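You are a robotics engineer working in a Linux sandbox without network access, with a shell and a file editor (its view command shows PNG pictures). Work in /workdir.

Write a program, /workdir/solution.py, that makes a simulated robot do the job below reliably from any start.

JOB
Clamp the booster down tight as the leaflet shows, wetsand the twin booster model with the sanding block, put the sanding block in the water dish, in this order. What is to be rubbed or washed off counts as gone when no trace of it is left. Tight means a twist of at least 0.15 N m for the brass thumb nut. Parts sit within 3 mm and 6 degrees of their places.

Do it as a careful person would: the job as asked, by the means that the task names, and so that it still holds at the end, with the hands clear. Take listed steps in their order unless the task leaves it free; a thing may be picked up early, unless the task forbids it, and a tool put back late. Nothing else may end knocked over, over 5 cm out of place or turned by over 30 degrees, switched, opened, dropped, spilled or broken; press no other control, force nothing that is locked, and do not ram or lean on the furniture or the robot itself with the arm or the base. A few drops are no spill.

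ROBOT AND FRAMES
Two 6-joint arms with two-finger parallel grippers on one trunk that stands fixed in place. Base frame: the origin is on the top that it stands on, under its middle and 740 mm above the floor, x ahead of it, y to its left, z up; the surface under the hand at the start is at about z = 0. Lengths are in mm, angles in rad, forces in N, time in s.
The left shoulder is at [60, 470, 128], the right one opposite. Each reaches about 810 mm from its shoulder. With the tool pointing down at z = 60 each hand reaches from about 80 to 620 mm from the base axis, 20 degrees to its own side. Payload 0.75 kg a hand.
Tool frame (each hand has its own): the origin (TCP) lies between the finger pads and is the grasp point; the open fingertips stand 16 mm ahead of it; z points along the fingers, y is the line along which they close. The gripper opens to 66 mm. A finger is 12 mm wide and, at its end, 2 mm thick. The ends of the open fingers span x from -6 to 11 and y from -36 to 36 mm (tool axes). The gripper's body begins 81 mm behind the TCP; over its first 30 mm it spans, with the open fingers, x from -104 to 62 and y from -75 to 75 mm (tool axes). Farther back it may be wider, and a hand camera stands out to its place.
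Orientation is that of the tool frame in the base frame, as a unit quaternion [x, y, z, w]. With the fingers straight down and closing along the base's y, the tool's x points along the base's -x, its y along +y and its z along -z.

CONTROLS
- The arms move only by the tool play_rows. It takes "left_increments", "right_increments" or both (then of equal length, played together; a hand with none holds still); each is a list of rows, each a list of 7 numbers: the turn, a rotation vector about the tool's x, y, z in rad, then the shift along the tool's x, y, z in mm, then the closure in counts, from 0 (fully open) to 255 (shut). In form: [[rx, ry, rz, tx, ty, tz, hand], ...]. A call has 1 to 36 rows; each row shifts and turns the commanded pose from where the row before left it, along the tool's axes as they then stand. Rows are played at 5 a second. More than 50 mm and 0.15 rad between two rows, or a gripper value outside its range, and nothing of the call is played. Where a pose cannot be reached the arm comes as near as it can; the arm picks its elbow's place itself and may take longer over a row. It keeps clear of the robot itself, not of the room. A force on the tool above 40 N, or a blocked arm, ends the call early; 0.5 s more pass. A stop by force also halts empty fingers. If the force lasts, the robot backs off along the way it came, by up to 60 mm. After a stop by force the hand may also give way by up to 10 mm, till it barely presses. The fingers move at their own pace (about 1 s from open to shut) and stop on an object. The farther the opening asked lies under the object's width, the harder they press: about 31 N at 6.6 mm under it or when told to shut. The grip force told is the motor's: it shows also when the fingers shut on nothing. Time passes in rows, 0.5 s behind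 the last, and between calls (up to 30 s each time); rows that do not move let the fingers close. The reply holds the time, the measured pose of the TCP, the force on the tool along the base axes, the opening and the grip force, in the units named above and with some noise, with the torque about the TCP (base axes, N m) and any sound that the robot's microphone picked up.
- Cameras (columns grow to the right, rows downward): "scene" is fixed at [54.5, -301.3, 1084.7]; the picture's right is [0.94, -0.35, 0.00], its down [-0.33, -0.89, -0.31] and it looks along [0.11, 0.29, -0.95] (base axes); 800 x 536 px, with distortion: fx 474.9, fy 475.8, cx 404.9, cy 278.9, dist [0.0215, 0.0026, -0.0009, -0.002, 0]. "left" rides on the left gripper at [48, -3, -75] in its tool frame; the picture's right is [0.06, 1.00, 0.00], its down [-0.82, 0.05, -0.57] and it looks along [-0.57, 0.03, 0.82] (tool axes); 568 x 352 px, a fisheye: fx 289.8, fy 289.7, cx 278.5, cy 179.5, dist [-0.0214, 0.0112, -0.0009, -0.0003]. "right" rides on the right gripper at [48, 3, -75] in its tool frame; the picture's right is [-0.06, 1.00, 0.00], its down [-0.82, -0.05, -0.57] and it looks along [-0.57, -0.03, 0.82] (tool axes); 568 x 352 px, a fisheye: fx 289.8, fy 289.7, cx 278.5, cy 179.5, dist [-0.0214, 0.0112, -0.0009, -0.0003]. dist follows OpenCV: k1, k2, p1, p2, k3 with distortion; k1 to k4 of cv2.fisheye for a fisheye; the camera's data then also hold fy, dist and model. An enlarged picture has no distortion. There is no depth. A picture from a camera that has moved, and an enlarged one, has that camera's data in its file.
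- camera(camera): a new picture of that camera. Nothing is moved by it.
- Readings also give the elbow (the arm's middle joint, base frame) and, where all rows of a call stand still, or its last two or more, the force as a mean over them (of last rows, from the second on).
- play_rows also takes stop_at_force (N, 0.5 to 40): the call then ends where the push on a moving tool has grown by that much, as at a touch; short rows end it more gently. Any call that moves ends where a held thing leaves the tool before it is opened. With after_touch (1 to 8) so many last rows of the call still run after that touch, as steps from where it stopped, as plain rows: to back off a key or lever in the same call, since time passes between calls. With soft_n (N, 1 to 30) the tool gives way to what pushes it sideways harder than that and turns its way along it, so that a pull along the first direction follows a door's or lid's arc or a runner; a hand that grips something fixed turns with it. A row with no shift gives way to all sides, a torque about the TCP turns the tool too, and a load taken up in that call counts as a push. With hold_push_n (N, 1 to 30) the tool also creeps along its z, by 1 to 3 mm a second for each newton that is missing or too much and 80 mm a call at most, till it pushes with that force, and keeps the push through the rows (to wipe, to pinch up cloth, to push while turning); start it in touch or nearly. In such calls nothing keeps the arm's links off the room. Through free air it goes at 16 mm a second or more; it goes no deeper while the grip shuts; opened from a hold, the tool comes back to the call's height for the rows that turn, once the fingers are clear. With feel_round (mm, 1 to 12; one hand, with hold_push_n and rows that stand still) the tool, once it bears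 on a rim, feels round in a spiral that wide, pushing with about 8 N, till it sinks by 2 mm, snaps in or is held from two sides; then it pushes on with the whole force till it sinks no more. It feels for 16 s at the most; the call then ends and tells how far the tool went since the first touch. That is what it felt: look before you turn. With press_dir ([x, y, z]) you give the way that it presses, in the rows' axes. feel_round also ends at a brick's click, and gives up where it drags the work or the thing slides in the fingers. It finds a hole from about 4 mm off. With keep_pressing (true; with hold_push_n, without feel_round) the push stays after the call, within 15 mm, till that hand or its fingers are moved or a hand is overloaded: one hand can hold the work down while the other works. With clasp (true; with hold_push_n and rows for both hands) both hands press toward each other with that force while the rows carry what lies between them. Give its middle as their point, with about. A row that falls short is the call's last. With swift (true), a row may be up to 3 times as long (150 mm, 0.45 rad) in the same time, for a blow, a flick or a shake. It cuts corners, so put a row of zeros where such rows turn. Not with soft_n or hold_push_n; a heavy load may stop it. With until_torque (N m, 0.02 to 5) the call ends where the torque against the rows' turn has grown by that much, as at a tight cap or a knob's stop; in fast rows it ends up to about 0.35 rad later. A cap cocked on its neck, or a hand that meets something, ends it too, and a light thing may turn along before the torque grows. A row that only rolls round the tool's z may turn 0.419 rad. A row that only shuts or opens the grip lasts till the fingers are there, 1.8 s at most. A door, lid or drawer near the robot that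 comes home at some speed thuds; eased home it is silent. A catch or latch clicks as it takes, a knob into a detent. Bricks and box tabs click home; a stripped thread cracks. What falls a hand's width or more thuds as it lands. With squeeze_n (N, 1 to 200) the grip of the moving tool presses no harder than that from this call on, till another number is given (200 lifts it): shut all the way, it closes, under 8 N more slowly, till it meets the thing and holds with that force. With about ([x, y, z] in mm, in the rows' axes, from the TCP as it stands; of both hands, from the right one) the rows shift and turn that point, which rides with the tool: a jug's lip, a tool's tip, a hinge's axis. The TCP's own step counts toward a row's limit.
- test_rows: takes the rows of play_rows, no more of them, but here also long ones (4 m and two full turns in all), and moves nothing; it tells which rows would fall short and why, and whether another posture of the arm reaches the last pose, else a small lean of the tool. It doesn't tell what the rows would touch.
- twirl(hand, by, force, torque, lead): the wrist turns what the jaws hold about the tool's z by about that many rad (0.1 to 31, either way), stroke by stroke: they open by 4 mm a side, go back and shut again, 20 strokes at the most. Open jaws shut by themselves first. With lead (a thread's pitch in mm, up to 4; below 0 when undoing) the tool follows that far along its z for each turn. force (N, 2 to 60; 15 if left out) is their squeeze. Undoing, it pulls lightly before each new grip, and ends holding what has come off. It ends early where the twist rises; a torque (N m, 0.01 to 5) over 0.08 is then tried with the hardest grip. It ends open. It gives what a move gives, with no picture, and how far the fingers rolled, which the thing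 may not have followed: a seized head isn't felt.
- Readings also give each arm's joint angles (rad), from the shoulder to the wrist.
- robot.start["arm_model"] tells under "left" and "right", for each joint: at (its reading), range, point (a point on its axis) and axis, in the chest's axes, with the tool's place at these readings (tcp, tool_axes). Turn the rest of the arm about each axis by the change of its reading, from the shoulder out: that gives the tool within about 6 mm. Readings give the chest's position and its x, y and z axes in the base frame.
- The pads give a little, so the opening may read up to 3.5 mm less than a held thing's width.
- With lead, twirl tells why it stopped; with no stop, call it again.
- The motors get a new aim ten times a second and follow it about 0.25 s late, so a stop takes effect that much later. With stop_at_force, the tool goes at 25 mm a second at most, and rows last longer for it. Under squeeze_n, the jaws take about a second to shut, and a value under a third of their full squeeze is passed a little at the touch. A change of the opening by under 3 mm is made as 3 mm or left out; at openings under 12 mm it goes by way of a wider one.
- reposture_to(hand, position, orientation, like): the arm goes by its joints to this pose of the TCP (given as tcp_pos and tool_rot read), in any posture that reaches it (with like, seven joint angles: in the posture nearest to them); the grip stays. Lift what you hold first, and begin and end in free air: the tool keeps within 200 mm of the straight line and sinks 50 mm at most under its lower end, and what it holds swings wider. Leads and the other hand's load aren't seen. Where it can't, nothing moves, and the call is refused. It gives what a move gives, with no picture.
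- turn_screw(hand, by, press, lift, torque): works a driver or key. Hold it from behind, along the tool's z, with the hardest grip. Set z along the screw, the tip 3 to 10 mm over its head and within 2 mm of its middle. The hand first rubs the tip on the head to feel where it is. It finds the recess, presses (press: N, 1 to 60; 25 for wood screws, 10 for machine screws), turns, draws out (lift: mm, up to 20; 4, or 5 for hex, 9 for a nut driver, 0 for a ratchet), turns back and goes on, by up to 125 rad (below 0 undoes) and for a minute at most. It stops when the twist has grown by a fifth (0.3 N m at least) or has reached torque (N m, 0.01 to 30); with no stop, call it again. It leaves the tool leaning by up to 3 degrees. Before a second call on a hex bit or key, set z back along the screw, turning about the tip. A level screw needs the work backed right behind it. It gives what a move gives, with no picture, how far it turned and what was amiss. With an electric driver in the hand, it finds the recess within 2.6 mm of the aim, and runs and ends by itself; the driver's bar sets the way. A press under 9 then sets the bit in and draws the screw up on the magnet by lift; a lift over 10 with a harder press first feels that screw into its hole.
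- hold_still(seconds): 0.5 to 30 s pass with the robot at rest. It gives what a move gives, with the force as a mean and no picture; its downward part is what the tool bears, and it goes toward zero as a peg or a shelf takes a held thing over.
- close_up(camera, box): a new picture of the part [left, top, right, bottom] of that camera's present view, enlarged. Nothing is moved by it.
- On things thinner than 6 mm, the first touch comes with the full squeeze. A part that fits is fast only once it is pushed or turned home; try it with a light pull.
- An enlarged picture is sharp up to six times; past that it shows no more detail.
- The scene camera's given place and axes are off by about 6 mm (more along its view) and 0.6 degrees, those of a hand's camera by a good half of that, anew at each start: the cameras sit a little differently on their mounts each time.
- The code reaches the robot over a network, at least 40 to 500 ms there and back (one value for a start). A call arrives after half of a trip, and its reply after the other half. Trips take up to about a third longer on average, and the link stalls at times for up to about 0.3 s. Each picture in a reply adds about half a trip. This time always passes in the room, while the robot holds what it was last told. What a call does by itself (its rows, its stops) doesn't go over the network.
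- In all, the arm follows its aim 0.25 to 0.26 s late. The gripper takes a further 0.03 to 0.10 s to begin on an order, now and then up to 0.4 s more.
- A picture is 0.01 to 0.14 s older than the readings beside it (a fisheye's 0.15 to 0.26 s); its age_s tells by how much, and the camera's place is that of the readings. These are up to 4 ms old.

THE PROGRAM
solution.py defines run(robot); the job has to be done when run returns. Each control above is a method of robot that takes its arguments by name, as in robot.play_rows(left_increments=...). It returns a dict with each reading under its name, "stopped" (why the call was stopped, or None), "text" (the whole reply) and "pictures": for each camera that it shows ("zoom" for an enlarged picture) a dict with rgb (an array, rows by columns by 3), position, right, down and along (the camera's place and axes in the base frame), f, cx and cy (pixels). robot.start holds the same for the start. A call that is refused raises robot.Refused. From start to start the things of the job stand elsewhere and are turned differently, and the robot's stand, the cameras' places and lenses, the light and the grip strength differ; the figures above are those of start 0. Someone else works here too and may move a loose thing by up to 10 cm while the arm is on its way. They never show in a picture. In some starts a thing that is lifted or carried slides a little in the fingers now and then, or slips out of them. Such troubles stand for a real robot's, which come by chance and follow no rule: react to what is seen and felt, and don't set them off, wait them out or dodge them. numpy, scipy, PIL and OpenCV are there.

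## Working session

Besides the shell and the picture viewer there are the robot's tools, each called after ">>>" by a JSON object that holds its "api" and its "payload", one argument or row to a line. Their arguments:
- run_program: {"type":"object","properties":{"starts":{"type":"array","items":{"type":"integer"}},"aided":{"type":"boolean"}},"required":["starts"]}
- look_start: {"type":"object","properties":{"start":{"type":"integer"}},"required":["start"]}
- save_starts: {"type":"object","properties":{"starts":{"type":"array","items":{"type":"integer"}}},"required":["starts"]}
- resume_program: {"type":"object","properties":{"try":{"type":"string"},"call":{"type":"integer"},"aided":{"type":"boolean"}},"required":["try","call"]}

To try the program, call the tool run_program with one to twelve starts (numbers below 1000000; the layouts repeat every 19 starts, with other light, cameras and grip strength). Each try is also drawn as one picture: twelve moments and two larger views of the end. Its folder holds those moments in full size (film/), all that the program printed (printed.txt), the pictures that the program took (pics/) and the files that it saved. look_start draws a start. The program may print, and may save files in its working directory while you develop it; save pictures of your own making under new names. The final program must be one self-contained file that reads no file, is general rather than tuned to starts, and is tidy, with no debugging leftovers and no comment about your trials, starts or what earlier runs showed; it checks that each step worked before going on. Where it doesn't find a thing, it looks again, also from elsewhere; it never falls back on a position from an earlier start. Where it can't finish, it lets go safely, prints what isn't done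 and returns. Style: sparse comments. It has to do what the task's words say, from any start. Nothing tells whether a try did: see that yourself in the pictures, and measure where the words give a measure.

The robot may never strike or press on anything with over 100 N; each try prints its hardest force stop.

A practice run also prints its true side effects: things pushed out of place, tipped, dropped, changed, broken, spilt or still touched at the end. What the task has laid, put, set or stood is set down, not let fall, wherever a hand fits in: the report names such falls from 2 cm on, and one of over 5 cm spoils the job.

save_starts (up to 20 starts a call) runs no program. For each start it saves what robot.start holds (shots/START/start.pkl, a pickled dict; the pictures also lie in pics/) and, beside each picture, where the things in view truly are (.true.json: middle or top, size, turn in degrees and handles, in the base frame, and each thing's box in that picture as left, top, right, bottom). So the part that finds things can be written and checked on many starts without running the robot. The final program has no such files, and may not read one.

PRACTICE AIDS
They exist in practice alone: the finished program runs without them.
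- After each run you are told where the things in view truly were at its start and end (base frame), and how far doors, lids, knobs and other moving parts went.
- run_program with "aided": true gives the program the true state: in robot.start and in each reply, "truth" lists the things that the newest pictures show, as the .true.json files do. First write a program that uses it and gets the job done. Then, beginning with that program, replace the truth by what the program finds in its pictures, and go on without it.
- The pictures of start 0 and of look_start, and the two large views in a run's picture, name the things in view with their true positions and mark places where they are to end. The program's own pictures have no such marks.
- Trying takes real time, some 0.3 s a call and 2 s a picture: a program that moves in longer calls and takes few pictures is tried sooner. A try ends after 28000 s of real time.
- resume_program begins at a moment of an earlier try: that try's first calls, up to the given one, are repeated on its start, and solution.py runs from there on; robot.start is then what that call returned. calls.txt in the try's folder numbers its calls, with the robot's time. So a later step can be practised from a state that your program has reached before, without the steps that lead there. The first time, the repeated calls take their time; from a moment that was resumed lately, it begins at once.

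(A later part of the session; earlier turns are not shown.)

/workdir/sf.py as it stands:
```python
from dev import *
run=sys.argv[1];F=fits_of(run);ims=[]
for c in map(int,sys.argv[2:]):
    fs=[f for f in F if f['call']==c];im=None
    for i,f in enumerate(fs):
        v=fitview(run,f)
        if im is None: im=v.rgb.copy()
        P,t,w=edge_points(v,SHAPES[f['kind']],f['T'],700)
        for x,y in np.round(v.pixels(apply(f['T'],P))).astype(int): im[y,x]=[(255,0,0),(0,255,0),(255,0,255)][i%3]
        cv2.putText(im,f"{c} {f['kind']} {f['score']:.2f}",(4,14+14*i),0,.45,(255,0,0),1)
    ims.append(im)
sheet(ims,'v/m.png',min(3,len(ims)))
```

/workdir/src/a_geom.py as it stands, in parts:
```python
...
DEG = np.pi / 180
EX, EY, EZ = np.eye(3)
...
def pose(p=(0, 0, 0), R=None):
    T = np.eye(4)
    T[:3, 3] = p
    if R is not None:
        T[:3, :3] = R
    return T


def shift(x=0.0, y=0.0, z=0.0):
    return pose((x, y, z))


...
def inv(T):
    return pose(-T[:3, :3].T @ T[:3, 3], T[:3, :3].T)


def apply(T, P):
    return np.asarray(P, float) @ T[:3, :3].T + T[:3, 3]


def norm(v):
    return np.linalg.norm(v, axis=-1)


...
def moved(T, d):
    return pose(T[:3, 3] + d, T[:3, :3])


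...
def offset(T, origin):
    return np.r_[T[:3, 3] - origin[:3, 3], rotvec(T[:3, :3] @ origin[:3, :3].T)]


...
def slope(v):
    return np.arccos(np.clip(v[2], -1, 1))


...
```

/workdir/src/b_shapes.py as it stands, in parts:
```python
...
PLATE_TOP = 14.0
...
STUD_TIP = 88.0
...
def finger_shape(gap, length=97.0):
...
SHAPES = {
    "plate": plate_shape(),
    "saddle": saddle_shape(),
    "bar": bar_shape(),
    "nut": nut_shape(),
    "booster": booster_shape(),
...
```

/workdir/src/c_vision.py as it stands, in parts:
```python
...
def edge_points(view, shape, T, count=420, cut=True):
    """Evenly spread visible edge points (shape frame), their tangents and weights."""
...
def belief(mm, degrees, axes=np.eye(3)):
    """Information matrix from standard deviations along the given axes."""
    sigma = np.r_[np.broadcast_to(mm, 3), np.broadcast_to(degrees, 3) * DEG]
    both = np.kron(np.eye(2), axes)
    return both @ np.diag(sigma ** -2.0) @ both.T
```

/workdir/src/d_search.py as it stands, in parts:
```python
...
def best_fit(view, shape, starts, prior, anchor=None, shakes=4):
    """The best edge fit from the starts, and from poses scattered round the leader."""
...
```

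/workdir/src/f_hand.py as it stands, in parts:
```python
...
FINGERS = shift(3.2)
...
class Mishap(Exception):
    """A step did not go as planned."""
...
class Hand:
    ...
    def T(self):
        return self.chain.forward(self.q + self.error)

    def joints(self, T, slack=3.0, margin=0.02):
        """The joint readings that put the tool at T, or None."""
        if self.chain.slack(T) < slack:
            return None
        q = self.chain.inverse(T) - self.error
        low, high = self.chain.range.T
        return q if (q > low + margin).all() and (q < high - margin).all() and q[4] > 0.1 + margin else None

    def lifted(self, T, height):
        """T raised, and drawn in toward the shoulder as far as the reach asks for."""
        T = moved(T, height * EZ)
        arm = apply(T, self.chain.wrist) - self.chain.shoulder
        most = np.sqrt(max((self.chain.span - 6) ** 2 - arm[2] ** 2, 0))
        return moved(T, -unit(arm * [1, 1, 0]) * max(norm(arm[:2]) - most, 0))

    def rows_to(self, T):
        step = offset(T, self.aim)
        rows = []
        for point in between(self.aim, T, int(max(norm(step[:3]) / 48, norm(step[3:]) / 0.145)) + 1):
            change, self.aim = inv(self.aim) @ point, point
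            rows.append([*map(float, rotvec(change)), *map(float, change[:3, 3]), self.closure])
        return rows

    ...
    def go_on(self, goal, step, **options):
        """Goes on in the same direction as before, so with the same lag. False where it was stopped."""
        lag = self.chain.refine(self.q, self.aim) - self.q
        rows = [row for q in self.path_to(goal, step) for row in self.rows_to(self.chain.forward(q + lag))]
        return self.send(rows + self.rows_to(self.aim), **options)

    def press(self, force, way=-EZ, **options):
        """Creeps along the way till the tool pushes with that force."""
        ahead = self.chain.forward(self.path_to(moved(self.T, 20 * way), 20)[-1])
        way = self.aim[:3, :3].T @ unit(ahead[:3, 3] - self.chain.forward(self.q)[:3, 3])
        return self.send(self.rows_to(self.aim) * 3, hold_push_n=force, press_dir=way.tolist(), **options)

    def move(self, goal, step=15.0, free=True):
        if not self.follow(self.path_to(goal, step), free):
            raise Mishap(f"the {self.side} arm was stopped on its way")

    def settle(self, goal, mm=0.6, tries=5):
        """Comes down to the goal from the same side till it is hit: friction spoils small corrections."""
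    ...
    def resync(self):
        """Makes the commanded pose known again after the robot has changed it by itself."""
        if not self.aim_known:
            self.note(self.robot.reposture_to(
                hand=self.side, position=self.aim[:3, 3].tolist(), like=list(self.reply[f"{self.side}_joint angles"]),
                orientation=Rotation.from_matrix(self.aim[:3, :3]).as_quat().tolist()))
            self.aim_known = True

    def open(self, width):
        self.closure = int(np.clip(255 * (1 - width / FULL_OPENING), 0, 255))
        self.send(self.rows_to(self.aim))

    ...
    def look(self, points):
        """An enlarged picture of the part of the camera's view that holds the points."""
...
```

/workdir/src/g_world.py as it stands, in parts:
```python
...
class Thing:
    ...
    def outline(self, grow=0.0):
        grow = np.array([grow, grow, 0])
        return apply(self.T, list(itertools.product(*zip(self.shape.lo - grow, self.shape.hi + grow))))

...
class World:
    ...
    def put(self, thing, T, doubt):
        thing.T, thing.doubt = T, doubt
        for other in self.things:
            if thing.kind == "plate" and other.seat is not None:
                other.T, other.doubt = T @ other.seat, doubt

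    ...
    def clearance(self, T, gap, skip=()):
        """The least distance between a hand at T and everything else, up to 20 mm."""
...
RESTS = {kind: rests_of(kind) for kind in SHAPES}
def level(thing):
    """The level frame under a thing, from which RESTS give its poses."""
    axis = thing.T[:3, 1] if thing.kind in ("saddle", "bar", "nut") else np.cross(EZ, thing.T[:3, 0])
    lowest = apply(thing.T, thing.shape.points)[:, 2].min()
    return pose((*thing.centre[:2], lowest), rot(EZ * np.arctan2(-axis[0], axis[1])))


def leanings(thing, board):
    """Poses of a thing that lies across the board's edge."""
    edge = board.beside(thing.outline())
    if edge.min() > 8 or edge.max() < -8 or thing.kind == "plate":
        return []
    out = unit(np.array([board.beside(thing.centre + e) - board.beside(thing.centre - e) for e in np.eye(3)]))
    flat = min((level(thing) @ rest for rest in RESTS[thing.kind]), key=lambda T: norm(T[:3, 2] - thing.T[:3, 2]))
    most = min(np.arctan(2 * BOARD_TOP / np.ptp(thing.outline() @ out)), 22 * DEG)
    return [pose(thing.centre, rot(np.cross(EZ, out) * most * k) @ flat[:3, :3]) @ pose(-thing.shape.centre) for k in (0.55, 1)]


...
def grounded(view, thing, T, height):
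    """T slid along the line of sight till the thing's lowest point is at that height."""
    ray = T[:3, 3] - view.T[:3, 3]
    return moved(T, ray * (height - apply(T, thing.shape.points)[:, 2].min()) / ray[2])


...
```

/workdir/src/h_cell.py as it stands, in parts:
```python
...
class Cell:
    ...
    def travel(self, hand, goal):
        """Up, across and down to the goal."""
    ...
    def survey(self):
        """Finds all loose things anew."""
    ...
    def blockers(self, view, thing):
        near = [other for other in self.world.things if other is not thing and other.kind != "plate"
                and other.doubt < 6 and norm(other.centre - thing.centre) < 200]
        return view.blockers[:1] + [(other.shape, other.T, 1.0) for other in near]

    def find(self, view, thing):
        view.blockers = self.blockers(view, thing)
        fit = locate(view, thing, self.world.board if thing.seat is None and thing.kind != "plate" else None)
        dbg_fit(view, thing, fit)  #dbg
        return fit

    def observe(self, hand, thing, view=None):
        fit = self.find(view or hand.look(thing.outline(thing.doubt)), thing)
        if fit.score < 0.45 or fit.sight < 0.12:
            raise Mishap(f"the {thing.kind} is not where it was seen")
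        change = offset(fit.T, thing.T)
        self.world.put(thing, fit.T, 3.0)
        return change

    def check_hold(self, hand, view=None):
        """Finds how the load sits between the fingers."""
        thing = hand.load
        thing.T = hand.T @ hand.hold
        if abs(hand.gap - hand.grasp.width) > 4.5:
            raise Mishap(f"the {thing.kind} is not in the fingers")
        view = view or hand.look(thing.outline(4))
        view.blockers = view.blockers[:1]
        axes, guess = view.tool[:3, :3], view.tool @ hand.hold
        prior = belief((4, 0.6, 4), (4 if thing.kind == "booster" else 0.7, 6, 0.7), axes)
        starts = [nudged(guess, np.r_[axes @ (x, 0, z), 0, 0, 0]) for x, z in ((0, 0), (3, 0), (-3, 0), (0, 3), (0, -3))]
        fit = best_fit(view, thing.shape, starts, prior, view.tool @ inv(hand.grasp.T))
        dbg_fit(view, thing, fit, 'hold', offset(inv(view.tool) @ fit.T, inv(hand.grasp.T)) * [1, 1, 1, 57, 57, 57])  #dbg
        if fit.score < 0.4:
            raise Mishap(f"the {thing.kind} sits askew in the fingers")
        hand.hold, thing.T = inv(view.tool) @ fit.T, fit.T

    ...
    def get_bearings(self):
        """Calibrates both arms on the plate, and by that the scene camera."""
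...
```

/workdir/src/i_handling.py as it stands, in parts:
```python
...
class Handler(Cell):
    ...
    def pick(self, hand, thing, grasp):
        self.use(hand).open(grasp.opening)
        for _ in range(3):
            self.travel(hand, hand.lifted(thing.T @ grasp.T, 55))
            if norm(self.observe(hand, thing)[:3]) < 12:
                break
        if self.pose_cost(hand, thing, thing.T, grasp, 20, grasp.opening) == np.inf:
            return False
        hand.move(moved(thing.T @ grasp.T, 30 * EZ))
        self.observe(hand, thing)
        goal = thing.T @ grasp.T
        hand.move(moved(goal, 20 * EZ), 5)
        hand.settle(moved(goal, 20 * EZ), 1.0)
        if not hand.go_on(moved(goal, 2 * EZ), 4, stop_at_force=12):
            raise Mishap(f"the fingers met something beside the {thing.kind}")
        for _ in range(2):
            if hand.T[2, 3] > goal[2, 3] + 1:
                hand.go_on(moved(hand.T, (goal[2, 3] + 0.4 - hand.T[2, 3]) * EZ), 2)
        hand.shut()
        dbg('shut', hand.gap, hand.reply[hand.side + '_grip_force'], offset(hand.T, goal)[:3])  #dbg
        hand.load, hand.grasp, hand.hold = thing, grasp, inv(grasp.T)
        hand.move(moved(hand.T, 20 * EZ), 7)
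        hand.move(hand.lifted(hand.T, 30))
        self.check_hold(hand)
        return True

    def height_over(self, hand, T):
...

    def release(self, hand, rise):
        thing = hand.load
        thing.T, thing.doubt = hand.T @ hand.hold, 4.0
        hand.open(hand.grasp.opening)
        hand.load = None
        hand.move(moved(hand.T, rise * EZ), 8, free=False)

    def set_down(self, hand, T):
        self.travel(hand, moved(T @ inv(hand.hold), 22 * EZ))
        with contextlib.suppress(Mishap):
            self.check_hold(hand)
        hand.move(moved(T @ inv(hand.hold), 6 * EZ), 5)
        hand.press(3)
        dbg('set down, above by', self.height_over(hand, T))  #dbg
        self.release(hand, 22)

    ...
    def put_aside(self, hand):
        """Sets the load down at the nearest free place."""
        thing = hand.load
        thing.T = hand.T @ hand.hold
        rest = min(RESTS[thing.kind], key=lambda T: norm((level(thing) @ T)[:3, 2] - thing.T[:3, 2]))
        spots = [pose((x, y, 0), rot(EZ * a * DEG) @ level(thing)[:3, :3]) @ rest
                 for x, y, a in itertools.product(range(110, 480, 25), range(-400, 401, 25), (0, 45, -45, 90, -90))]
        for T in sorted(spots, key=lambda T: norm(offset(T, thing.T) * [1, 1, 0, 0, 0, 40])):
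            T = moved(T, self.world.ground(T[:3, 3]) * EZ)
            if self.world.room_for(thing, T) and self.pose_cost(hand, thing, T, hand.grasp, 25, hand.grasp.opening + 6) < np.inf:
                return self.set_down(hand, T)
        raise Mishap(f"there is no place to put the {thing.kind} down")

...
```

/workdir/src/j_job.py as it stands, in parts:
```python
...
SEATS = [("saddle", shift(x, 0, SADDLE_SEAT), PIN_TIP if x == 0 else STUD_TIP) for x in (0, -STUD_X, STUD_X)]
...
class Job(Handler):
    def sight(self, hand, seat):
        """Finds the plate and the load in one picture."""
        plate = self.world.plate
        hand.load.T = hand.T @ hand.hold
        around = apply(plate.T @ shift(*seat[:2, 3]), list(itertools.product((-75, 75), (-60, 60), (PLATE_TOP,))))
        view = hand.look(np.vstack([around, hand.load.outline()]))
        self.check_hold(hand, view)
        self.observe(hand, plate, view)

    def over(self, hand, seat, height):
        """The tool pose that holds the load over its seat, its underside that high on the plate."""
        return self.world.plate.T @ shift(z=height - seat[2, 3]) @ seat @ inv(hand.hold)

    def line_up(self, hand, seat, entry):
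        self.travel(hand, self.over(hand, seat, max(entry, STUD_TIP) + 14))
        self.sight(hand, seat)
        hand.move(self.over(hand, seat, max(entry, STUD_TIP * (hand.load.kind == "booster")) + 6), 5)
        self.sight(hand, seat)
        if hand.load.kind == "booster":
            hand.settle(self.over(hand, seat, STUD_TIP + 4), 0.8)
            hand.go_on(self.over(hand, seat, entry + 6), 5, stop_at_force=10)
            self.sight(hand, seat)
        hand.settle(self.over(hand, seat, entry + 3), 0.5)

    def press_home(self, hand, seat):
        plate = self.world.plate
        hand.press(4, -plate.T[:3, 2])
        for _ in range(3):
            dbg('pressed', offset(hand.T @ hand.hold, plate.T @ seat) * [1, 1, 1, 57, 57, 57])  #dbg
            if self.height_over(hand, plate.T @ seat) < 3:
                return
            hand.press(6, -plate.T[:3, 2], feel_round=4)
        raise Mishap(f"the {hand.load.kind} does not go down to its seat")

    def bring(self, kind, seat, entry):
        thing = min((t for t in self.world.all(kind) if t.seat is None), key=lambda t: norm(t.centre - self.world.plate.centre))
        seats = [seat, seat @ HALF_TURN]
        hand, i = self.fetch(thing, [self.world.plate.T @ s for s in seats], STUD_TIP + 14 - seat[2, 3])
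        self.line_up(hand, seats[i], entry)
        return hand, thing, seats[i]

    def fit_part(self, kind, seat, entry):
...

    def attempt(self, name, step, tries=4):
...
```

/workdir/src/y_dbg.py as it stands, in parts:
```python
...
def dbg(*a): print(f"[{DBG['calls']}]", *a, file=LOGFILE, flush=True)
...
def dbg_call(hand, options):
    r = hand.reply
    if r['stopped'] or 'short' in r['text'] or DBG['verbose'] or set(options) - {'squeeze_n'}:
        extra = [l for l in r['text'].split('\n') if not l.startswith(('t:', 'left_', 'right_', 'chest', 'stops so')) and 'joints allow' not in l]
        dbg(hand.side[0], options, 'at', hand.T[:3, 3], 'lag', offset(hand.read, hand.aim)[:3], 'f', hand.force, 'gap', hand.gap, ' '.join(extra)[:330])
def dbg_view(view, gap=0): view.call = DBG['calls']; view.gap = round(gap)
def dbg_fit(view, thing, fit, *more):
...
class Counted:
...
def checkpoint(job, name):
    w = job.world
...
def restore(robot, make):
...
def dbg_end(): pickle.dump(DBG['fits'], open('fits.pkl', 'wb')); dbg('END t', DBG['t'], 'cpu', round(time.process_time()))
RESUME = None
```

```bash
cd /workdir && grep -v -E "candidate|survey" runs/021*/log.txt | sed -E 's/ypr//; s/ +/ /g; s/the commanded pose now.*//' | cut -c1-200 | head -120
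```

```text
[59] direct saddle right 10 5.143610171919
[68] fit saddle 0.91/1.00 [245.3 97.6 10.2] [133.3 -0.3 -0.4] moved [ 1.6 -1.4 2. ]
[70] fit saddle 0.87/1.00 [245.2 97.4 9.8] [133.3 -0.3 -0.3] moved [-0.1 -0.2 -0.4]
[76] settle 4 [-0.2 -0.2 0.5 0.2 0.1 0.1]
[77] r {'stop_at_force': 12} at [242.2 93.3 32.2] lag [ 1.5 -2.9 -4. ] f [0.7, 0.3, 3.2] gap 29.9 
[80] shut 13.5 31.9 [ 0.5 -0.1 0.1]
[83] fit saddle 0.85/0.83 hold [ 0. -0.1 -0.1 0.3 -0.2 -0. ]
[87] fit saddle 0.85/0.83 hold [-0. 0. -0.1 -0.1 -0.2 -0.1]
[87] fit plate 0.81/0.23 [ 277. -152.5 7.8] [ 0.4 -0.6 0.3] moved [0.3 0.3 0.8]
[89] fit saddle 0.87/0.83 hold [-0. -0. -0.1 0. -0.2 -0. ]
[89] fit plate 0.85/0.18 [ 278. -152. 7.8] [ 0.5 -0.7 -0.1] moved [ 0.9 0.5 -0. ]
[92] settle 2 [ 0.2 -0. 0.7 -0.1 -0. 0.3]
[93] r {'hold_push_n': 4, 'press_dir': [-0.1902876174387574, 0.0503841207283995, 0.9804346296555961]} at [ 276.8 -146.6 62.1] lag [ 1.2 -1.3 -5.1] f [-0.3, 0.2, 4.1] gap 13.5 
[93] pressed [-0.6 0.1 20.2 -0.1 -0. 0.3]
[94] r {'hold_push_n': 6, 'press_dir': [-0.1907657835517922, 0.05070629564849319, 0.9803250927154108], 'feel_round': 4} at [ 275.6 -147.7 43.8] lag [ 0.3 -2.4 -20. ] f [-1.1, 1.0, 7.7] gap 13.5 the ri
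[94] pressed [-1.4 -0.6 1.9 0.6 -0.9 1.4]
[97] fit saddle 0.86/1.00 [ 276.2 -153.4 24.9] [ 1. -0.3 -0.5] moved [-0.2 -0.8 1.2]
[97] rests at [-1.6 -1.4 3.1 -0.4 0.4 0.5]
[97] CHECKPOINT seat1 t 190.8 cpu 3
[97] via saddle left 0 [240. 60. 8.] [0. 0. 0.]
[106] fit saddle 0.74/1.00 [266.2 174.7 8.4] [91.1 0.1 0.3] moved [-1.1 -3.3 0.5]
[108] fit saddle 0.82/1.00 [266.4 174.2 8.9] [91.1 0.2 0.2] moved [ 0.3 -0.4 0.5]
[110] settle 0 [ 0.7 0.4 -0.6 -0.5 -0. 0.2]
[111] l {'stop_at_force': 12} at [269.9 174. 31.8] lag [ 0.3 1.9 -2. ] f [0.4, 0.0, 2.4] gap 29.9 
[114] shut 13.5 31.9 [ 0.4 -0.6 -0.1]
[117] fit saddle 0.81/0.86 hold [0.7 0.2 0.1 0. 0.2 0.2]
[121] fit saddle 0.73/0.86 hold [ 0.8 0.3 0.1 -0. 0.3 0.2]
[123] l {'hold_push_n': 3, 'press_dir': [0.02859335026239798, 0.022648686977438864, 0.9993345072091585]} at [239.3 55.7 31.6] lag [-1.1 1.5 -7.6] f [0.6, -0.2, 2.5] gap 13.5 
[123] set down, above by 2.511747996515062
[125] direct saddle right 0 2.3530049648437554
[134] fit saddle 0.89/1.00 [241.2 58. 9.7] [-0.3 0.6 -0.2] moved [ 1.6 -1.7 -0.8]
[136] fit saddle 0.87/1.00 [241. 58.1 9.8] [-0.2 0.6 -0.4] moved [-0.1 0.1 0.1]
[142] settle 4 [ 0.5 -0. -1.3 -0.2 0.2 -0.1]
[143] r {'stop_at_force': 12} at [240.2 61.6 31.2] lag [ 0.7 -2.3 -7. ] f [-0.3, -0.9, 1.1] gap 29.6 
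[145] shut 13.5 31.7 [-0.9 -0.1 0.2]
[148] fit saddle 0.75/0.84 hold [-0.9 0.1 -0.4 -0.4 -0.1 -0.1]
[152] fit saddle 0.85/0.83 hold [-0.9 0.1 -0.3 -0.5 0. -0. ]
[152] fit plate 0.81/0.23 [ 277.4 -154.1 7.3] [ 0.3 -0.2 -0.6] moved [-0.5 -2.1 -0.5]
[154] fit saddle 0.84/0.83 hold [-0.9 0.1 -0.3 -0.5 0. -0. ]
[154] fit plate 0.75/0.27 [ 277.3 -152.5 6.7] [ 0.4 -0.2 -0.1] moved [-0.1 1.6 -0.6]
[155] settle 0 [-0. 0.2 -0.5 -0.3 -0.3 0.2]
[156] r {'hold_push_n': 4, 'press_dir': [-0.003425459515218995, 0.054688577969387454, 0.9984975842067912]} at [ 181.8 -150.2 114.1] lag [ 0. -0.7 -5.4] f [0.4, 0.3, 2.6] gap 13.5 
[156] pressed [-0.2 0.7 73.2 -0. -0.2 0.2]
[157] r {'hold_push_n': 6, 'press_dir': [-0.0005222458705027201, 0.05494300711096503, 0.9984893555911626], 'feel_round': 4} at [ 181.6 -150.5 43.4] lag [ -1. -1.2 -72.7] f [-5.7, -4.2, 7.2] gap 13.3 t
[157] pressed [-0.5 0. 2.4 -0.9 -0.1 1. ]
[160] fit saddle 0.30/1.00 [ 187.1 -152.3 17.9] [ 1.8 -4.3 -1.6] moved [ 5.3 0.9 -4.8]
[160] MISHAP seat the saddle is not where it was seen
[181] direct saddle right 0 4.27252279570158
[187] fit saddle 0.80/1.00 [ 183. -154.9 22.9] [ 1. -0.7 -0.4] moved [ 1.6 -0.7 0.8]
[189] fit saddle 0.78/1.00 [ 182.6 -154.5 22.9] [ 1. -0.5 -0.6] moved [-0.4 0.4 -0. ]
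[193] settle 2 [-0.3 0.1 0.9 0. 0.1 0.1]
[194] r {'stop_at_force': 12} at [ 182. -151.4 45.5] lag [ 0.1 -0.9 -0.4] f [0.9, 0.8, 3.0] gap 30.4 
[197] shut 13.3 32.1 [-0.5 -0.3 0.2]
[200] fit saddle 0.83/0.75 hold [-1.2 0.2 -0.1 -0.9 -0.2 0.3]
[204] fit saddle 0.83/0.75 hold [-1.2 0.2 -0.2 -0.8 -0.1 0.3]
[204] fit plate 0.81/0.24 [ 277.5 -153.9 8.6] [ 0.7 -0.3 -0.6] moved [ 0.2 -1.4 1.9]
[206] fit saddle 0.84/0.75 hold [-1.2 0.2 -0.2 -0.8 -0.1 0.3]
[206] fit plate 0.76/0.26 [ 277.3 -152.6 7. ] [ 0.8 -0.3 -0. ] moved [-0.2 1.3 -1.6]
[211] settle 4 [ 0.5 0.1 1. 0.1 0. -0.1]
[212] r {'hold_push_n': 4, 'press_dir': [-0.005297127789849524, 0.056909639118598955, 0.9983652805524479]} at [ 181.7 -151.8 114. ] lag [-0.9 -1.4 -5.6] f [0.3, 0.7, 3.2] gap 13.3 
[212] pressed [-0.4 0. 72.7 0.1 0.2 -0.1]
[213] r {'hold_push_n': 6, 'press_dir': [-0.004918494066021828, 0.05427948960422138, 0.9985136681209866], 'feel_round': 4} at [ 181.4 -151.9 43.4] lag [ -1.6 -1.1 -71.1] f [-3.5, -3.8, 7.1] gap 13.3 t
[213] pressed [-0.6 -0.2 2.1 -0.6 0.1 0.6]
[216] fit saddle 0.83/1.00 [ 182.6 -155.2 23.3] [ 1.7 -0.7 -0.2] moved [ 0.9 -1. 0.6]
[216] rests at [ 0.3 -1.3 2.7 -0.1 -0.4 0.9]
[216] CHECKPOINT seat2 t 408.1 cpu 26
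[216] via saddle left 0 [240. 60. 8.] [30. 0. 0.]
[226] fit saddle 0.88/1.00 [273.8 239.7 9.1] [27.4 -0.3 0.3] moved [ 0.1 -2.2 -0.1]
[228] fit saddle 0.85/1.00 [273.8 239.6 9. ] [27.4 -0.1 0.3] moved [-0. -0.1 -0.1]
[231] settle 1 [ 0.8 0.6 -0.4 0.2 -0.1 0. ]
[232] l {'stop_at_force': 12} at [274.9 236.8 32.2] lag [-0.8 1.5 -0.1] f [-0.1, -0.2, 2.4] gap 29.6 
[235] shut 13.5 32.2 [-1.3 0.4 -0.2]
[238] fit saddle 0.73/0.85 hold [-0. 0.2 0. 0.3 0. 0.1]
[242] fit saddle 0.72/0.85 hold [-0.1 0.2 0. 0.2 0.1 0.1]
[244] l {'hold_push_n': 3, 'press_dir': [0.010485891952593012, 0.025813866467779337, 0.9996117698226362]} at [241.4 57.4 29.4] lag [-0.5 2.1 -6.3] f [1.2, -1.9, 5.5] gap 13.5 
[244] set down, above by 0.33915918554348323
[246] direct saddle right 0 2.353004964843727
[255] fit saddle 0.88/1.00 [242.6 59.1 9.9] [29.7 -0. -0.1] moved [ 2.4 -1.2 1.6]
[257] fit saddle 0.88/1.00 [242.2 58.4 9.8] [29.8 -0. -0.4] moved [-0.4 -0.7 -0.1]
[261] settle 2 [ 0.1 0.1 -0.6 0.1 0.3 -0.1]
[262] r {'stop_at_force': 12} at [239.8 62.1 32.6] lag [ 0.1 -2.1 -5.8] f [-0.8, -1.1, 2.8] gap 30.4 
[266] shut 13.3 32.3 [-0.6 0.5 -2.9]
[269] fit saddle 0.80/0.75 hold [-0.4 0.1 -3.2 -0.4 -0.5 -0. ]
[273] fit saddle 0.80/0.75 hold [-0.5 0.1 -3.2 -0.3 -0.6 -0. ]
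[273] fit plate 0.68/0.15 [ 275.6 -155.1 7.9] [ 1. -0.8 -0.4] moved [-1.8 -2.5 0.9]
[275] fit saddle 0.79/0.74 hold [-0.5 0.1 -3.2 -0.3 -0.6 -0. ]
[275] fit plate 0.83/0.17 [ 276.2 -155. 8.5] [ 1.2 -1.8 -0.4] moved [0.6 0.1 0.7]
[280] settle 4 [-0.2 -0.7 -0.6 0.2 -0. -0.1]
[281] r {'hold_push_n': 4, 'press_dir': [-0.026188050317629864, 0.04664283164744029, 0.9985682912432524]} at [ 367.5 -149.8 114. ] lag [-0.1 -2.2 -9.1] f [0.5, 0.3, 2.6] gap 13.3 
[281] pressed [-2.6 0.2 70.7 0.2 -0.1 -0.1]
[282] r {'hold_push_n': 6, 'press_dir': [-0.02417825183011114, 0.04846655276892667, 0.9985321253726074], 'feel_round': 4} at [ 369.5 -149.1 42.5] lag [ 1.5 -1.4 -74.7] f [7.6, 2.5, 6.6] gap 13.5 the r
[282] pressed [-0.5 0.6 -0.7 -0.5 -0.2 -1.6]
[285] fit saddle 0.71/0.99 [ 370.3 -153.3 25.2] [ 0.1 -0.6 -0.3] moved [ 0.1 -1. 0.4]
[285] rests at [-0.4 -0.4 -0.2 0.1 1.2 -1.1]
[285] CHECKPOINT seat3 t 528.0 cpu 32
[285] via booster left 0 [340. 60. 8.] [15. 0. 0.]
[294] fit booster 0.69/0.69 [426.5 201.3 10.4] [-90. 0.1 -2.7] moved [-1.8 -1. 1.9]
[296] fit booster 0.72/0.63 [426.5 201.4 9.9] [-90. 0.3 -2.6] moved [-0. 0. -0.5]
[299] settle 1 [-0. 0.3 0.2 -0.2 -0. 0.3]
[300] l {'stop_at_force': 12} at [405. 216.9 34.3] lag [-0.2 0.9 -1.9] f [0.7, -0.4, 2.2] gap 39.5 
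[303] shut 29.1 32.6 [-0.4 0.2 -0.8]
[306] fit booster 0.65/0.52 hold [ 0.5 0.5 -0.8 -1.2 -0.1 0.2]
[310] fit booster 0.71/0.53 hold [ 0.4 0.3 -1. -1. -0.3 0.3]
[312] l {'hold_push_n': 3, 'press_dir': [-0.026365669346205156, 0.039128346944402925, 0.998886291799684]} at [331.3 35.8 31.3] lag [-2.6 0.9 -7.4] f [0.6, -0.5, 6.7] gap 29.1 
[312] set down, above by 1.7738640673847925
[314] direct booster right 0 4.666666666666667
[323] fit booster 0.70/0.48 [342.4 59. 12.5] [14.9 -0.9 -2.5] moved [ 2.2 -2.6 2.7]
[325] fit booster 0.76/0.47 [342.2 57.8 7.2] [14.8 -0.6 -2.7] moved [-0.1 -1.2 -5.3]
[328] settle 1 [ 0.4 -0.1 -0.2 0. 0.2 -0.1]
[329] r {'stop_at_force': 12} at [309.5 27.3 31.9] lag [ 0.6 -2. -3.8] f [1.2, 2.3, 2.7] gap 39.5 
[332] shut 28.6 31.5 [-1.5 -0.8 -0.6]
[335] fit booster 0.71/0.37 hold [ 0.8 -0.7 -4.3 1.5 0.2 -0.4]
[339] fit booster 0.73/0.37 hold [ 0.9 -0.5 -4.4 1.3 0.3 -0.4]
[339] fit plate 0.00/0.00 [ 276.2 -155. 8.5] [ 1.2 -1.8 -0.4] moved [0. 0. 0.]
[339] MISHAP seat the plate is not where it was seen
[347] fit booster 0.69/0.37 hold [ 1.1 -0.7 -4.2 1.6 -0. -0.4]
[349] r {'hold_push_n': 3, 'press_dir': [-0.04606197677762089, -0.03456494864505705, 0.9983404021777867]} at [294.7 -46.9 28.8] lag [-0.9 -1.3 -6.9] f [1.2, 1.3, 9.7] gap 28.6 
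[349] set down, above by 2.2525665611742163
[368] direct booster right 0 3.9533333333332923
[374] fit booster 0.65/0.45 [335.8 -24.9 9.1] [ 0.3 -0.1 1.2] moved [ 0.7 -1.4 -0.4]
```

```bash
cd /workdir && grep -o "went since.*" runs/021*/log.txt | cut -c1-80; python sf.py 021 160 339 154
```

```text
went since the first touch: [-1.0, -1.3, -0.5]
went since the first touch: [-0.2, -0.4, -0.5]
went since the first touch: [-0.6, -0.8, -0.6]
went since the first touch: [0.0, -0.1, -0.6]
```

View /workdir/v/m.png

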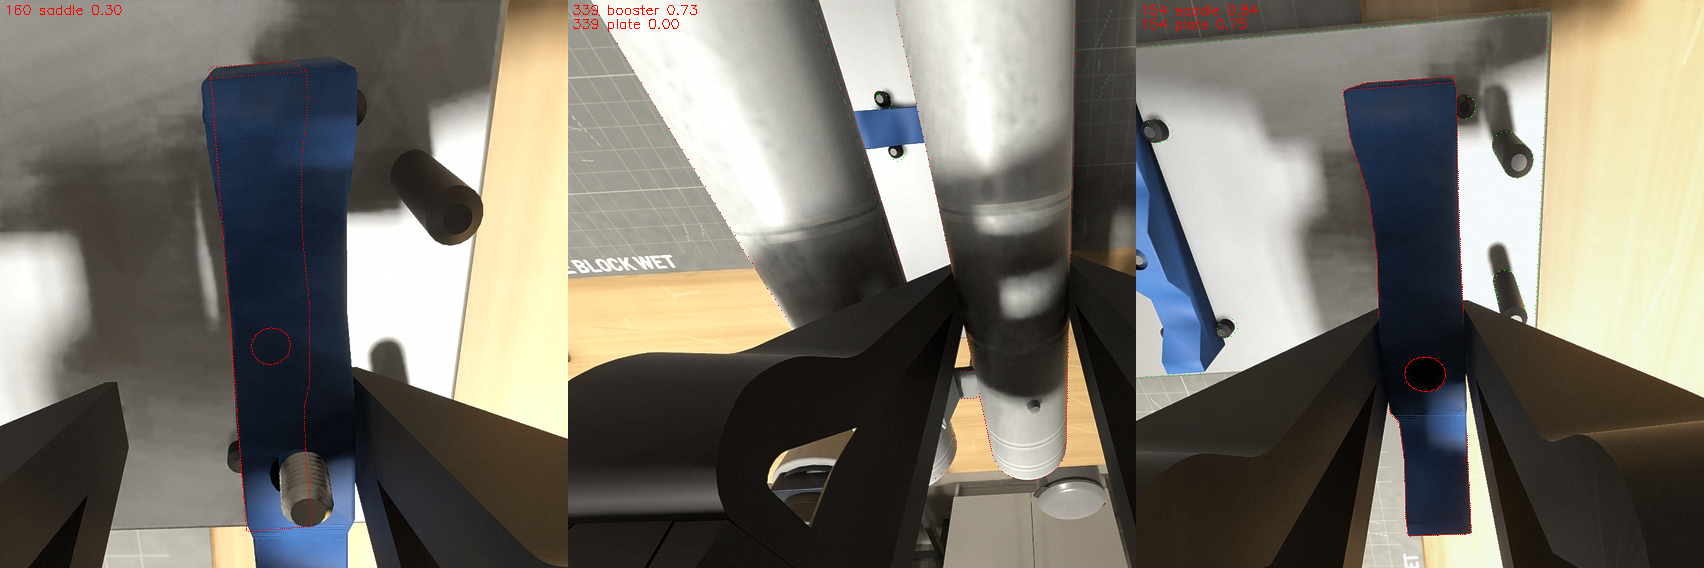

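```bash
cd /workdir && python - <<'E'
p='/workdir/src/f_hand.py';s=open(p).read()
s=s.replace('''    def press(self, force, way=-EZ, **options):
        """Creeps along the way till the tool pushes with that force."""''','''    def press(self, force, depth, way=-EZ, **options):
        """Creeps along the way, by about that depth, till the tool pushes with that force."""''')
s=s.replace("self.rows_to(self.aim) * 3, hold_push_n=force, press_dir=way.tolist()","self.rows_to(self.aim) * min(int(6 + depth / 2.5), 36), hold_push_n=force, press_dir=way.tolist()")
open(p,'w').write(s)

p='/workdir/src/y_dbg.py';s=open(p).read()
s=s.replace("dbg(hand.side[0], options,","dbg(hand.side[0], {k: v for k, v in options.items() if k != 'press_dir'},").replace("'lag', offset(hand.read, hand.aim)[:3], ","")
open(p,'w').write(s)

p='/workdir/src/i_handling.py';s=open(p).read()
s=s.replace('''            if hand.T[2, 3] > goal[2, 3] + 1:
                hand.go_on(moved(hand.T, (goal[2, 3] + 0.4 - hand.T[2, 3]) * EZ), 2)''','''            if hand.T[2, 3] > goal[2, 3] + 1.5:
                hand.go_on(moved(hand.T, (goal[2, 3] + 0.8 - hand.T[2, 3]) * EZ), 2)''')
old=s[s.index("    def release("):s.index("    def set_down(")]
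new='''    def release(self, hand, rise):
        thing, here = hand.load, hand.T
        thing.T, thing.doubt = here @ hand.hold, 4.0
        hand.open(hand.grasp.opening)
        hand.load = None
        dbg('opened', offset(hand.T, here)[:3])  #dbg
        hand.resync()
        dbg('resynced', offset(hand.T, here)[:3])  #dbg
        for height in (8, rise):
            hand.move(moved(here, height * EZ), 2 + height / 6)
            dbg('rose', offset(hand.T, moved(here, height * EZ))[:3])  #dbg

'''
s=s.replace(old,new).replace("hand.press(3)","hand.press(3, 10)")
open(p,'w').write(s)

p='/workdir/src/h_cell.py';s=open(p).read()
old=s[s.index("    def observe("):s.index("    def check_hold(")]
new='''    def observe(self, hand, thing, view=None):
        view = view or hand.look(thing.outline(thing.doubt))
        fit, before = self.find(view, thing), thing.T
        if fit.score < 0.45 or fit.sight < 0.1:
            raise Mishap(f"the {thing.kind} is not where it was seen")
        self.world.put(thing, fit.T, 3.0)
        ground = self.world.ground(thing.outline(3))
        if thing.kind != "plate" and np.ptp(ground) == 0 and slope(lying(thing)[:3, :3] @ thing.T[2, :3]) < 5 * DEG:
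            height = np.clip(level(thing)[2, 3], ground[0], ground[0] + 1.5)
            thing.T = grounded(view, thing, pose(thing.centre, lying(thing)[:3, :3]) @ pose(-thing.shape.centre), height)
        return offset(thing.T, before)

'''
s=s.replace(old,new)
open(p,'w').write(s)

p='/workdir/src/g_world.py';s=open(p).read()
s=s.replace('''def leanings(''','''def lying(thing):
    """The level pose that is most like the thing's own."""
    return min((level(thing) @ rest for rest in RESTS[thing.kind]), key=lambda T: norm(T[:3, 2] - thing.T[:3, 2]))


def leanings(''')
s=s.replace('''    flat = min((level(thing) @ rest for rest in RESTS[thing.kind]), key=lambda T: norm(T[:3, 2] - thing.T[:3, 2]))
''','').replace("@ flat[:3, :3]) @","@ lying(thing)[:3, :3]) @")
open(p,'w').write(s)
p='/workdir/src/i_handling.py';s=open(p).read()
s=s.replace('''        rest = min(RESTS[thing.kind], key=lambda T: norm((level(thing) @ T)[:3, 2] - thing.T[:3, 2]))
''','''        rest = inv(level(thing)) @ lying(thing)
''')
open(p,'w').write(s)

p='/workdir/src/j_job.py';s=open(p).read()
old=s[s.index("    def sight("):s.index("    def bring(")]
new='''    def sight(self, hand, seat):
        """Finds the plate and the load in one picture."""
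        plate = self.world.plate
        hand.load.T = hand.T @ hand.hold
        reach = 130 if hand.load.kind == "booster" else 75
        around = apply(plate.T @ shift(*seat[:2, 3]), list(itertools.product((-reach, reach), (-60, 60), (PLATE_TOP,))))
        view = hand.look(np.vstack([around, hand.load.outline()]))
        self.check_hold(hand, view)
        self.observe(hand, plate, view)

    def over(self, hand, seat, height):
        """The tool pose that holds the load over its seat, its underside that high on the plate."""
        return self.world.plate.T @ shift(z=height - seat[2, 3]) @ seat @ inv(hand.hold)

    def plate_in_sight(self, hand, T):
        """How much of the plate the hand's camera would see past its load from T."""
        hand.lens.T = T @ hand.mount
        hand.lens.blockers = [(hand.load.shape, T @ hand.hold, 1.0), (finger_shape(round(hand.gap)), T @ FINGERS, 1.0)]
        return len(edge_points(hand.lens, SHAPES["plate"], self.world.plate.T)[0])

    def line_up(self, hand, seat, entry):
        if hand.load.kind == "booster":
            top = self.over(hand, seat, STUD_TIP + 20)
            beside = [hand.lifted(top @ shift(x, y), 5) for x in (0, 40) for y in (-100, -70, 70, 100)]
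            beside = [T for T in beside if hand.joints(T) is not None and self.world.clearance(T, hand.gap, [hand.load]) > 10]
            self.travel(hand, max(beside + [top], key=lambda T: self.plate_in_sight(hand, T)))
            self.sight(hand, seat)
            self.travel(hand, self.over(hand, seat, STUD_TIP + 12))
            self.check_hold(hand)
            hand.settle(self.over(hand, seat, STUD_TIP + 4), 0.8)
            if not hand.go_on(self.over(hand, seat, entry + 6), 5, stop_at_force=10):
                raise Mishap("the booster does not pass the studs")
        else:
            self.travel(hand, self.over(hand, seat, entry + 14))
            self.sight(hand, seat)
            hand.move(self.over(hand, seat, entry + 6), 5)
            self.sight(hand, seat)
        hand.settle(self.over(hand, seat, entry + 3), 0.5)

    def press_home(self, hand, seat):
        home, down = self.world.plate.T @ seat, -self.world.plate.T[:3, 2]
        for options in ({}, {}, {"feel_round": 4}, {}, {"feel_round": 4}):
            hand.press(5, 0 if options else self.height_over(hand, home), down, **options)
            dbg('pressed', offset(hand.T @ hand.hold, home) * [1, 1, 1, 57, 57, 57])  #dbg
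            if self.height_over(hand, home) < 3.8:
                return
        raise Mishap(f"the {hand.load.kind} does not go down to its seat")

    def check_seat(self, hand, thing, seat):
        plate = self.world.plate
        thing.T = plate.T @ seat
        view = hand.look(thing.outline(6))
        view.blockers = self.blockers(view, thing) + [(plate.shape, plate.T, 0.5)]
        starts = [moved(thing.T, d) for d in 2 * np.vstack([np.zeros(3), EX, EY, -EX, -EY])]
        fit = best_fit(view, thing.shape, starts, belief(2, 1), thing.T)
        miss = offset(inv(plate.T) @ fit.T, seat)
        dbg_fit(view, thing, fit, 'seat', miss * [1, 1, 1, 57, 57, 57])  #dbg
        if fit.score < 0.45 or norm(miss[:2]) > 5 or miss[2] > 6 or norm(miss[3:]) > 6 * DEG:
            raise Mishap(f"the {thing.kind} does not sit in its place")
        thing.seat, thing.doubt = seat, 3.0

'''
s=s.replace(old,new)
s=s.replace('''        self.observe(hand, thing)
        thing.seat = seat
        dbg('rests at', offset(inv(self.world.plate.T) @ thing.T, seat) * [1, 1, 1, 57, 57, 57])  #dbg
''','''        self.check_seat(hand, thing, seat)
''')
open(p,'w').write(s)
E
cat > exp.py <<'E'
def truth_of(robot,name):
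    return [(t['centre'],t['yaw']) for t in robot.camera(camera='scene').get('truth',[]) if name in t['name']]
def run(robot):
    robot=Counted(robot)
    try:
        if RESUME: c=restore(robot,Job)
        else:
            c=Job(robot);c.survey();c.get_bearings()
            c.n=0;checkpoint(c,'cal')
        while c.n<6:
            if not c.attempt('seat',lambda:c.fit_part(*SEATS[c.n]),2): return
            c.n+=1;checkpoint(c,f'seat{c.n}')
        hand,thing,seat=c.bring(*SEATS[6]);c.cur=(c.hands.index(hand),seat);checkpoint(c,'nut over')
        dbg(robot.test_rows(right_increments=[[0,0,0,0,0,0,255]])['text'])
    finally: dbg_end()
E
cat > lg.sh <<'E'
#!/bin/bash
grep -v -E "candidate|survey|adjust|tips" runs/$1*/log.txt | sed -E 's/ypr//; s/ +/ /g; s/the commanded pose now.*//; s/\[ /[/g' | grep -v -E "${2:-zzzz}" | cut -c1-${3:-180}
E
chmod +x lg.sh; python build.py exp.py runs/021_start1/ck_285.pkl
```

```text
1569 lines
```

>>> {"api": "resume_program", "payload": {
  "try": "021_start1",
  "call": 285,
  "aided": true
}}

```text
start 1: the program crashed; ended at 851 s after 207 calls; force stops 0; side effects: none; picture: runs/022_start1/film.png
truly, at the start (base frame, mm): cradle plate middle [275.0, -152.0, 51.0], turned 1.0 degrees; twin booster model middle [425.0, 200.0, 24.0], turned -90.0 degrees; blue saddle middle [242.0, 98.0, 19.0], turned -47.0 degrees; blue saddle middle [265.0, 174.0, 19.0], turned -89.0 degrees; blue saddle middle [272.0, 239.0, 19.0], turned -153.0 degrees; orange clamp bar middle [155.0, 215.0, 11.0], turned -32.0 degrees; orange clamp bar middle [243.0, 351.0, 15.0], turned 36.0 degrees; brass thumb nut middle [487.0, 4.0, 16.0], turned -114.0 degrees; brass thumb nut middle [425.0, -386.0, 16.0],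 turned -151.0 degrees; sanding block middle [120.0, -261.0, 12.0], turned 139.0 degrees; wet dish top [260.0, -376.0, 13.0], turned -22.0 degrees; sanding board middle [360.0, -50.0, 4.0], turned -90.0 degrees; water dish middle [260.0, -376.0, 24.0], turned -22.0 degrees; cradle leaflet middle [635.0, -50.0, 133.0], turned -90.0 degrees
truly, at the end (base frame, mm): cradle plate middle [274.0, -154.0, 51.0], turned 1.0 degrees; twin booster model middle [273.0, -155.0, 52.0], turned -179.0 degrees; blue saddle middle [274.0, -155.0, 33.0], turned -179.0 degrees; blue saddle middle [180.0, -156.0, 32.0], turned -179.0 degrees; blue saddle middle [368.0, -153.0, 34.0], turned -179.0 degrees; orange clamp bar middle [180.0, -156.0, 68.0], turned 0.0 degrees; orange clamp bar middle [368.0, -153.0, 70.0], turned 1.0 degrees; brass thumb nut middle [442.0, -64.0, 16.0], turned -113.0 degrees; brass thumb nut middle [425.0, -386.0, 16.0], turned -151.0 degrees; sanding block middle [120.0, -261.0, 12.0], turned 139.0 degrees; sanding board middle [360.0, -50.0, 4.0], turned -90.0 degrees; cradle leaflet middle [635.0, -50.0, 133.0], turned -90.0 degrees; folded blue t-shirt middle [387.0, 540.0, 31.0], turned -89.0 degrees; folded blue t-shirt middle [397.0, 544.0, 10.0], turned -91.0 degrees; water dish middle [260.0, -376.0, 24.0], turned -22.0 degrees
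Traceback (most recent call last):
  File "solution.py", line 1567, in run
    hand,thing,seat=c.bring(*SEATS[6]);c.cur=(c.hands.index(hand),seat);checkpoint(c,'nut over')
                    ~~~~~~~^^^^^^^^^^^
  File "solution.py", line 1479, in bring
    hand, i = self.fetch(thing, [self.world.plate.T @ s for s in seats], STUD_TIP + 14 - seat[2, 3])
              ~~~~~~~~~~^^^^^^^^^^^^^^^^^^^^^^^^^^^^^^^^^^^^^^^^^^^^^^^^^^^^^^^^^^^^^^^^^^^^^^^^^^^^
  File "solution.py", line 1366, in fetch
    if self.pick(hand, thing, grasp):
       ~~~~~~~~~^^^^^^^^^^^^^^^^^^^^
  File "solution.py", line 1311, in pick
    if norm(self.observe(hand, thing)[:3]) < 12:
            ~~~~~~~~~~~~^^^^^^^^^^^^^
  File "solution.py", line 1164, in observe
    raise Mishap(f"the {thing.kind} is not where it was seen")
<run_path>.Mishap: the nut is not where it was seen
```

```bash
cd /workdir && ./lg.sh 022 "settle|shut|'stop_at_force': 12|fit (bar|booster) .*moved" 150
```

```text
[285] via booster left 0 [340. 60. 8.] [15. 0. 0.]
[307] fit booster 0.58/0.52 hold [0.9 -0.1 -2.1 1.6 -0.5 -0.3]
[311] fit booster 0.69/0.53 hold [0.9 -0.2 -2.3 1.6 -0.6 -0.1]
[313] l {'hold_push_n': 3} at [332.4 32.7 29.2] f [0.2, 0.4, 2.5] gap 29.1 
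[313] set down, above by 1.973606216088129
[314] opened [-0.1 0.1 -0.2]
[315] resynced [0. 0.3 -0.3]
[316] rose [0.4 0.9 -1.7]
[317] rose [1.1 -0. -0.5]
[317] direct booster right 0 4.4937240139211685
[336] fit booster 0.69/0.41 hold [0.9 0.5 -1.7 -1.7 0.6 0.1]
[340] fit booster 0.62/0.41 hold [0.6 0.3 -1.5 -1. 0.4 0.1]
[340] fit plate 0.48/0.15 [277.5 -156.9 6.8] [0.9 -0.7 -0.2] moved [1.3 -1.9 -1.7]
[344] fit booster 0.60/0.40 hold [0.8 0.3 -1.5 -1. 0.3 0.1]
[347] r {'stop_at_force': 10} at [297.9 -133.3 84.3] f [0.4, 1.0, 1.4] gap 29.1 
[349] r {'hold_push_n': 5} at [298.9 -132.2 58.1] f [2.1, 1.9, 5.3] gap 29.1 
[349] pressed [-0.5 1.9 3.7 0.7 -0.2 -0.1]
[350] opened [0. 0. 0.]
[351] resynced [-0.3 -0.3 -0.4]
[352] rose [-0.7 -1.5 -1.9]
[353] rose [-0.3 0.7 -2.2]
[354] fit booster 0.72/0.50 seat [-1. 1.6 4. 2. 0.4 -0.2]
[354] CHECKPOINT seat4 t 637.2 cpu 7
[354] direct bar left -32 14.56690368405072
[374] fit bar 0.79/0.36 hold [1.1 0.3 0.3 -0.4 0.3 -0. ]
[378] fit bar 0.83/0.47 hold [1.6 0.3 -0.2 -0.3 0.7 0.1]
[378] fit plate 0.63/0.14 [277.2 -154.5 5.7] [0.5 -0.7 0.2] moved [-0.2 2.4 -1.1]
[380] fit bar 0.81/0.47 hold [1.6 0.2 -0.3 -0.2 0.9 0. ]
[380] fit plate 0.69/0.14 [277.7 -154.5 7.4] [0.5 -0.7 0.1] moved [0.4 0. 1.7]
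[386] l {'hold_push_n': 5} at [181.2 -167.7 81.3] f [-0.4, 1.5, 4.4] gap 12.7 
[386] pressed [-0.5 -0.3 0.8 -0.1 -0.1 -0. ]
[387] opened [-0.4 0.8 -1.6]
[388] resynced [-0.4 1. -2.1]
[389] rose [-0.1 -0.5 0. ]
[390] rose [-0.9 -0. -7.9]
[391] fit bar 0.86/0.35 seat [-0.1 -0.3 1.6 0.6 -0.2 -0.1]
[391] CHECKPOINT seat5 t 693.2 cpu 9
[391] via bar left 0 [180. 80. 0.] [0. 0. 0.]
[407] fit bar 0.82/0.50 hold [0.4 0.2 0.8 0.9 -0.3 0.2]
[411] fit bar 0.85/0.50 hold [0.4 0.2 0.8 0.8 -0.5 0.2]
[413] l {'hold_push_n': 3} at [180.7 75.5 30. ] f [0.9, -0.6, 6.1] gap 13.3 
[413] set down, above by -1.3354705679234442
[414] opened [0.8 0.6 -0.3]
[415] resynced [0.4 1. -1.1]
[416] rose [1.6 -1. 0. ]
[417] rose [1.9 -2.8 1.5]
[417] direct bar right 0 1.6769118617319663
[438] fit bar 0.82/0.43 hold [-2.8 -0.1 -1.7 -0. 0.1 0. ]
[442] fit bar 0.88/0.43 hold [-2.1 0.1 -2.6 -0.4 0.3 0. ]
[442] fit plate 0.74/0.14 [275.8 -156. 9.8] [0.8 -1.5 -0.2] moved [-1.9 -1.6 2.4]
[444] fit bar 0.87/0.43 hold [-2.1 0.1 -2.5 -0.4 0.2 -0. ]
[444] fit plate 0.87/0.17 [275.7 -155.7 11. ] [0.8 -1.2 -0.2] moved [-0.1 0.3 1.3]
[450] r {'hold_push_n': 5} at [369.2 -152.4 88.4] f [-1.0, -1.5, 4.7] gap 13.0 
[450] pressed [0.2 0.6 -1.1 -0.2 -0.2 -0.2]
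[451] opened [0.3 -0.1 0.1]
[452] resynced [-0.4 0.3 -1.3]
[453] rose [-1.8 1. -2.4]
[454] rose [-0.1 1.8 -3.2]
[455] fit bar 0.89/0.58 seat [0.7 -0.6 -1.4 -0.3 0.6 -0.4]
[455] CHECKPOINT seat6 t 792.6 cpu 16
[455] via nut left -20 [440. -60. 8.] [0. 0. 0.]
[463] fit nut 0.53/0.80 [487.1 8.3 11.8] [-0.9 -2.7 -0.4] moved [-5.3 3.1 3.9]
[465] fit nut 0.55/0.80 [487.4 7.2 12.7] [0.1 -1.4 -1.8] moved [-0.2 0. 3.2]
[474] fit nut 0.67/0.61 hold [1.3 0.2 -2.6 -0.1 -1.9 0.2]
[478] fit nut 0.66/0.61 hold [1.3 0.2 -2.6 -0.4 -1.6 0.2]
[480] l {'hold_push_n': 3} at [441. -58.4 30.3] f [6.3, -7.0, 6.2] gap 25.2 
[480] set down, above by 2.871756548206747
[481] opened [-0.7 0.4 0.9]
[482] resynced [0.5 1.6 -0.7]
[483] rose [2.2 1.7 -0.2]
[484] rose [1.6 1.2 2.3]
[484] direct nut right 0 0.0
[492] fit nut 0.39/0.81 [443.6 -67.4 13.3] [-0.1 1.8 -1.4] moved [1.7 -7.7 2.5]
[492] END t 851.4 cpu 18
```

```bash
cd /workdir && python sf.py 022 465 478 492
```

```text
(no output)
```

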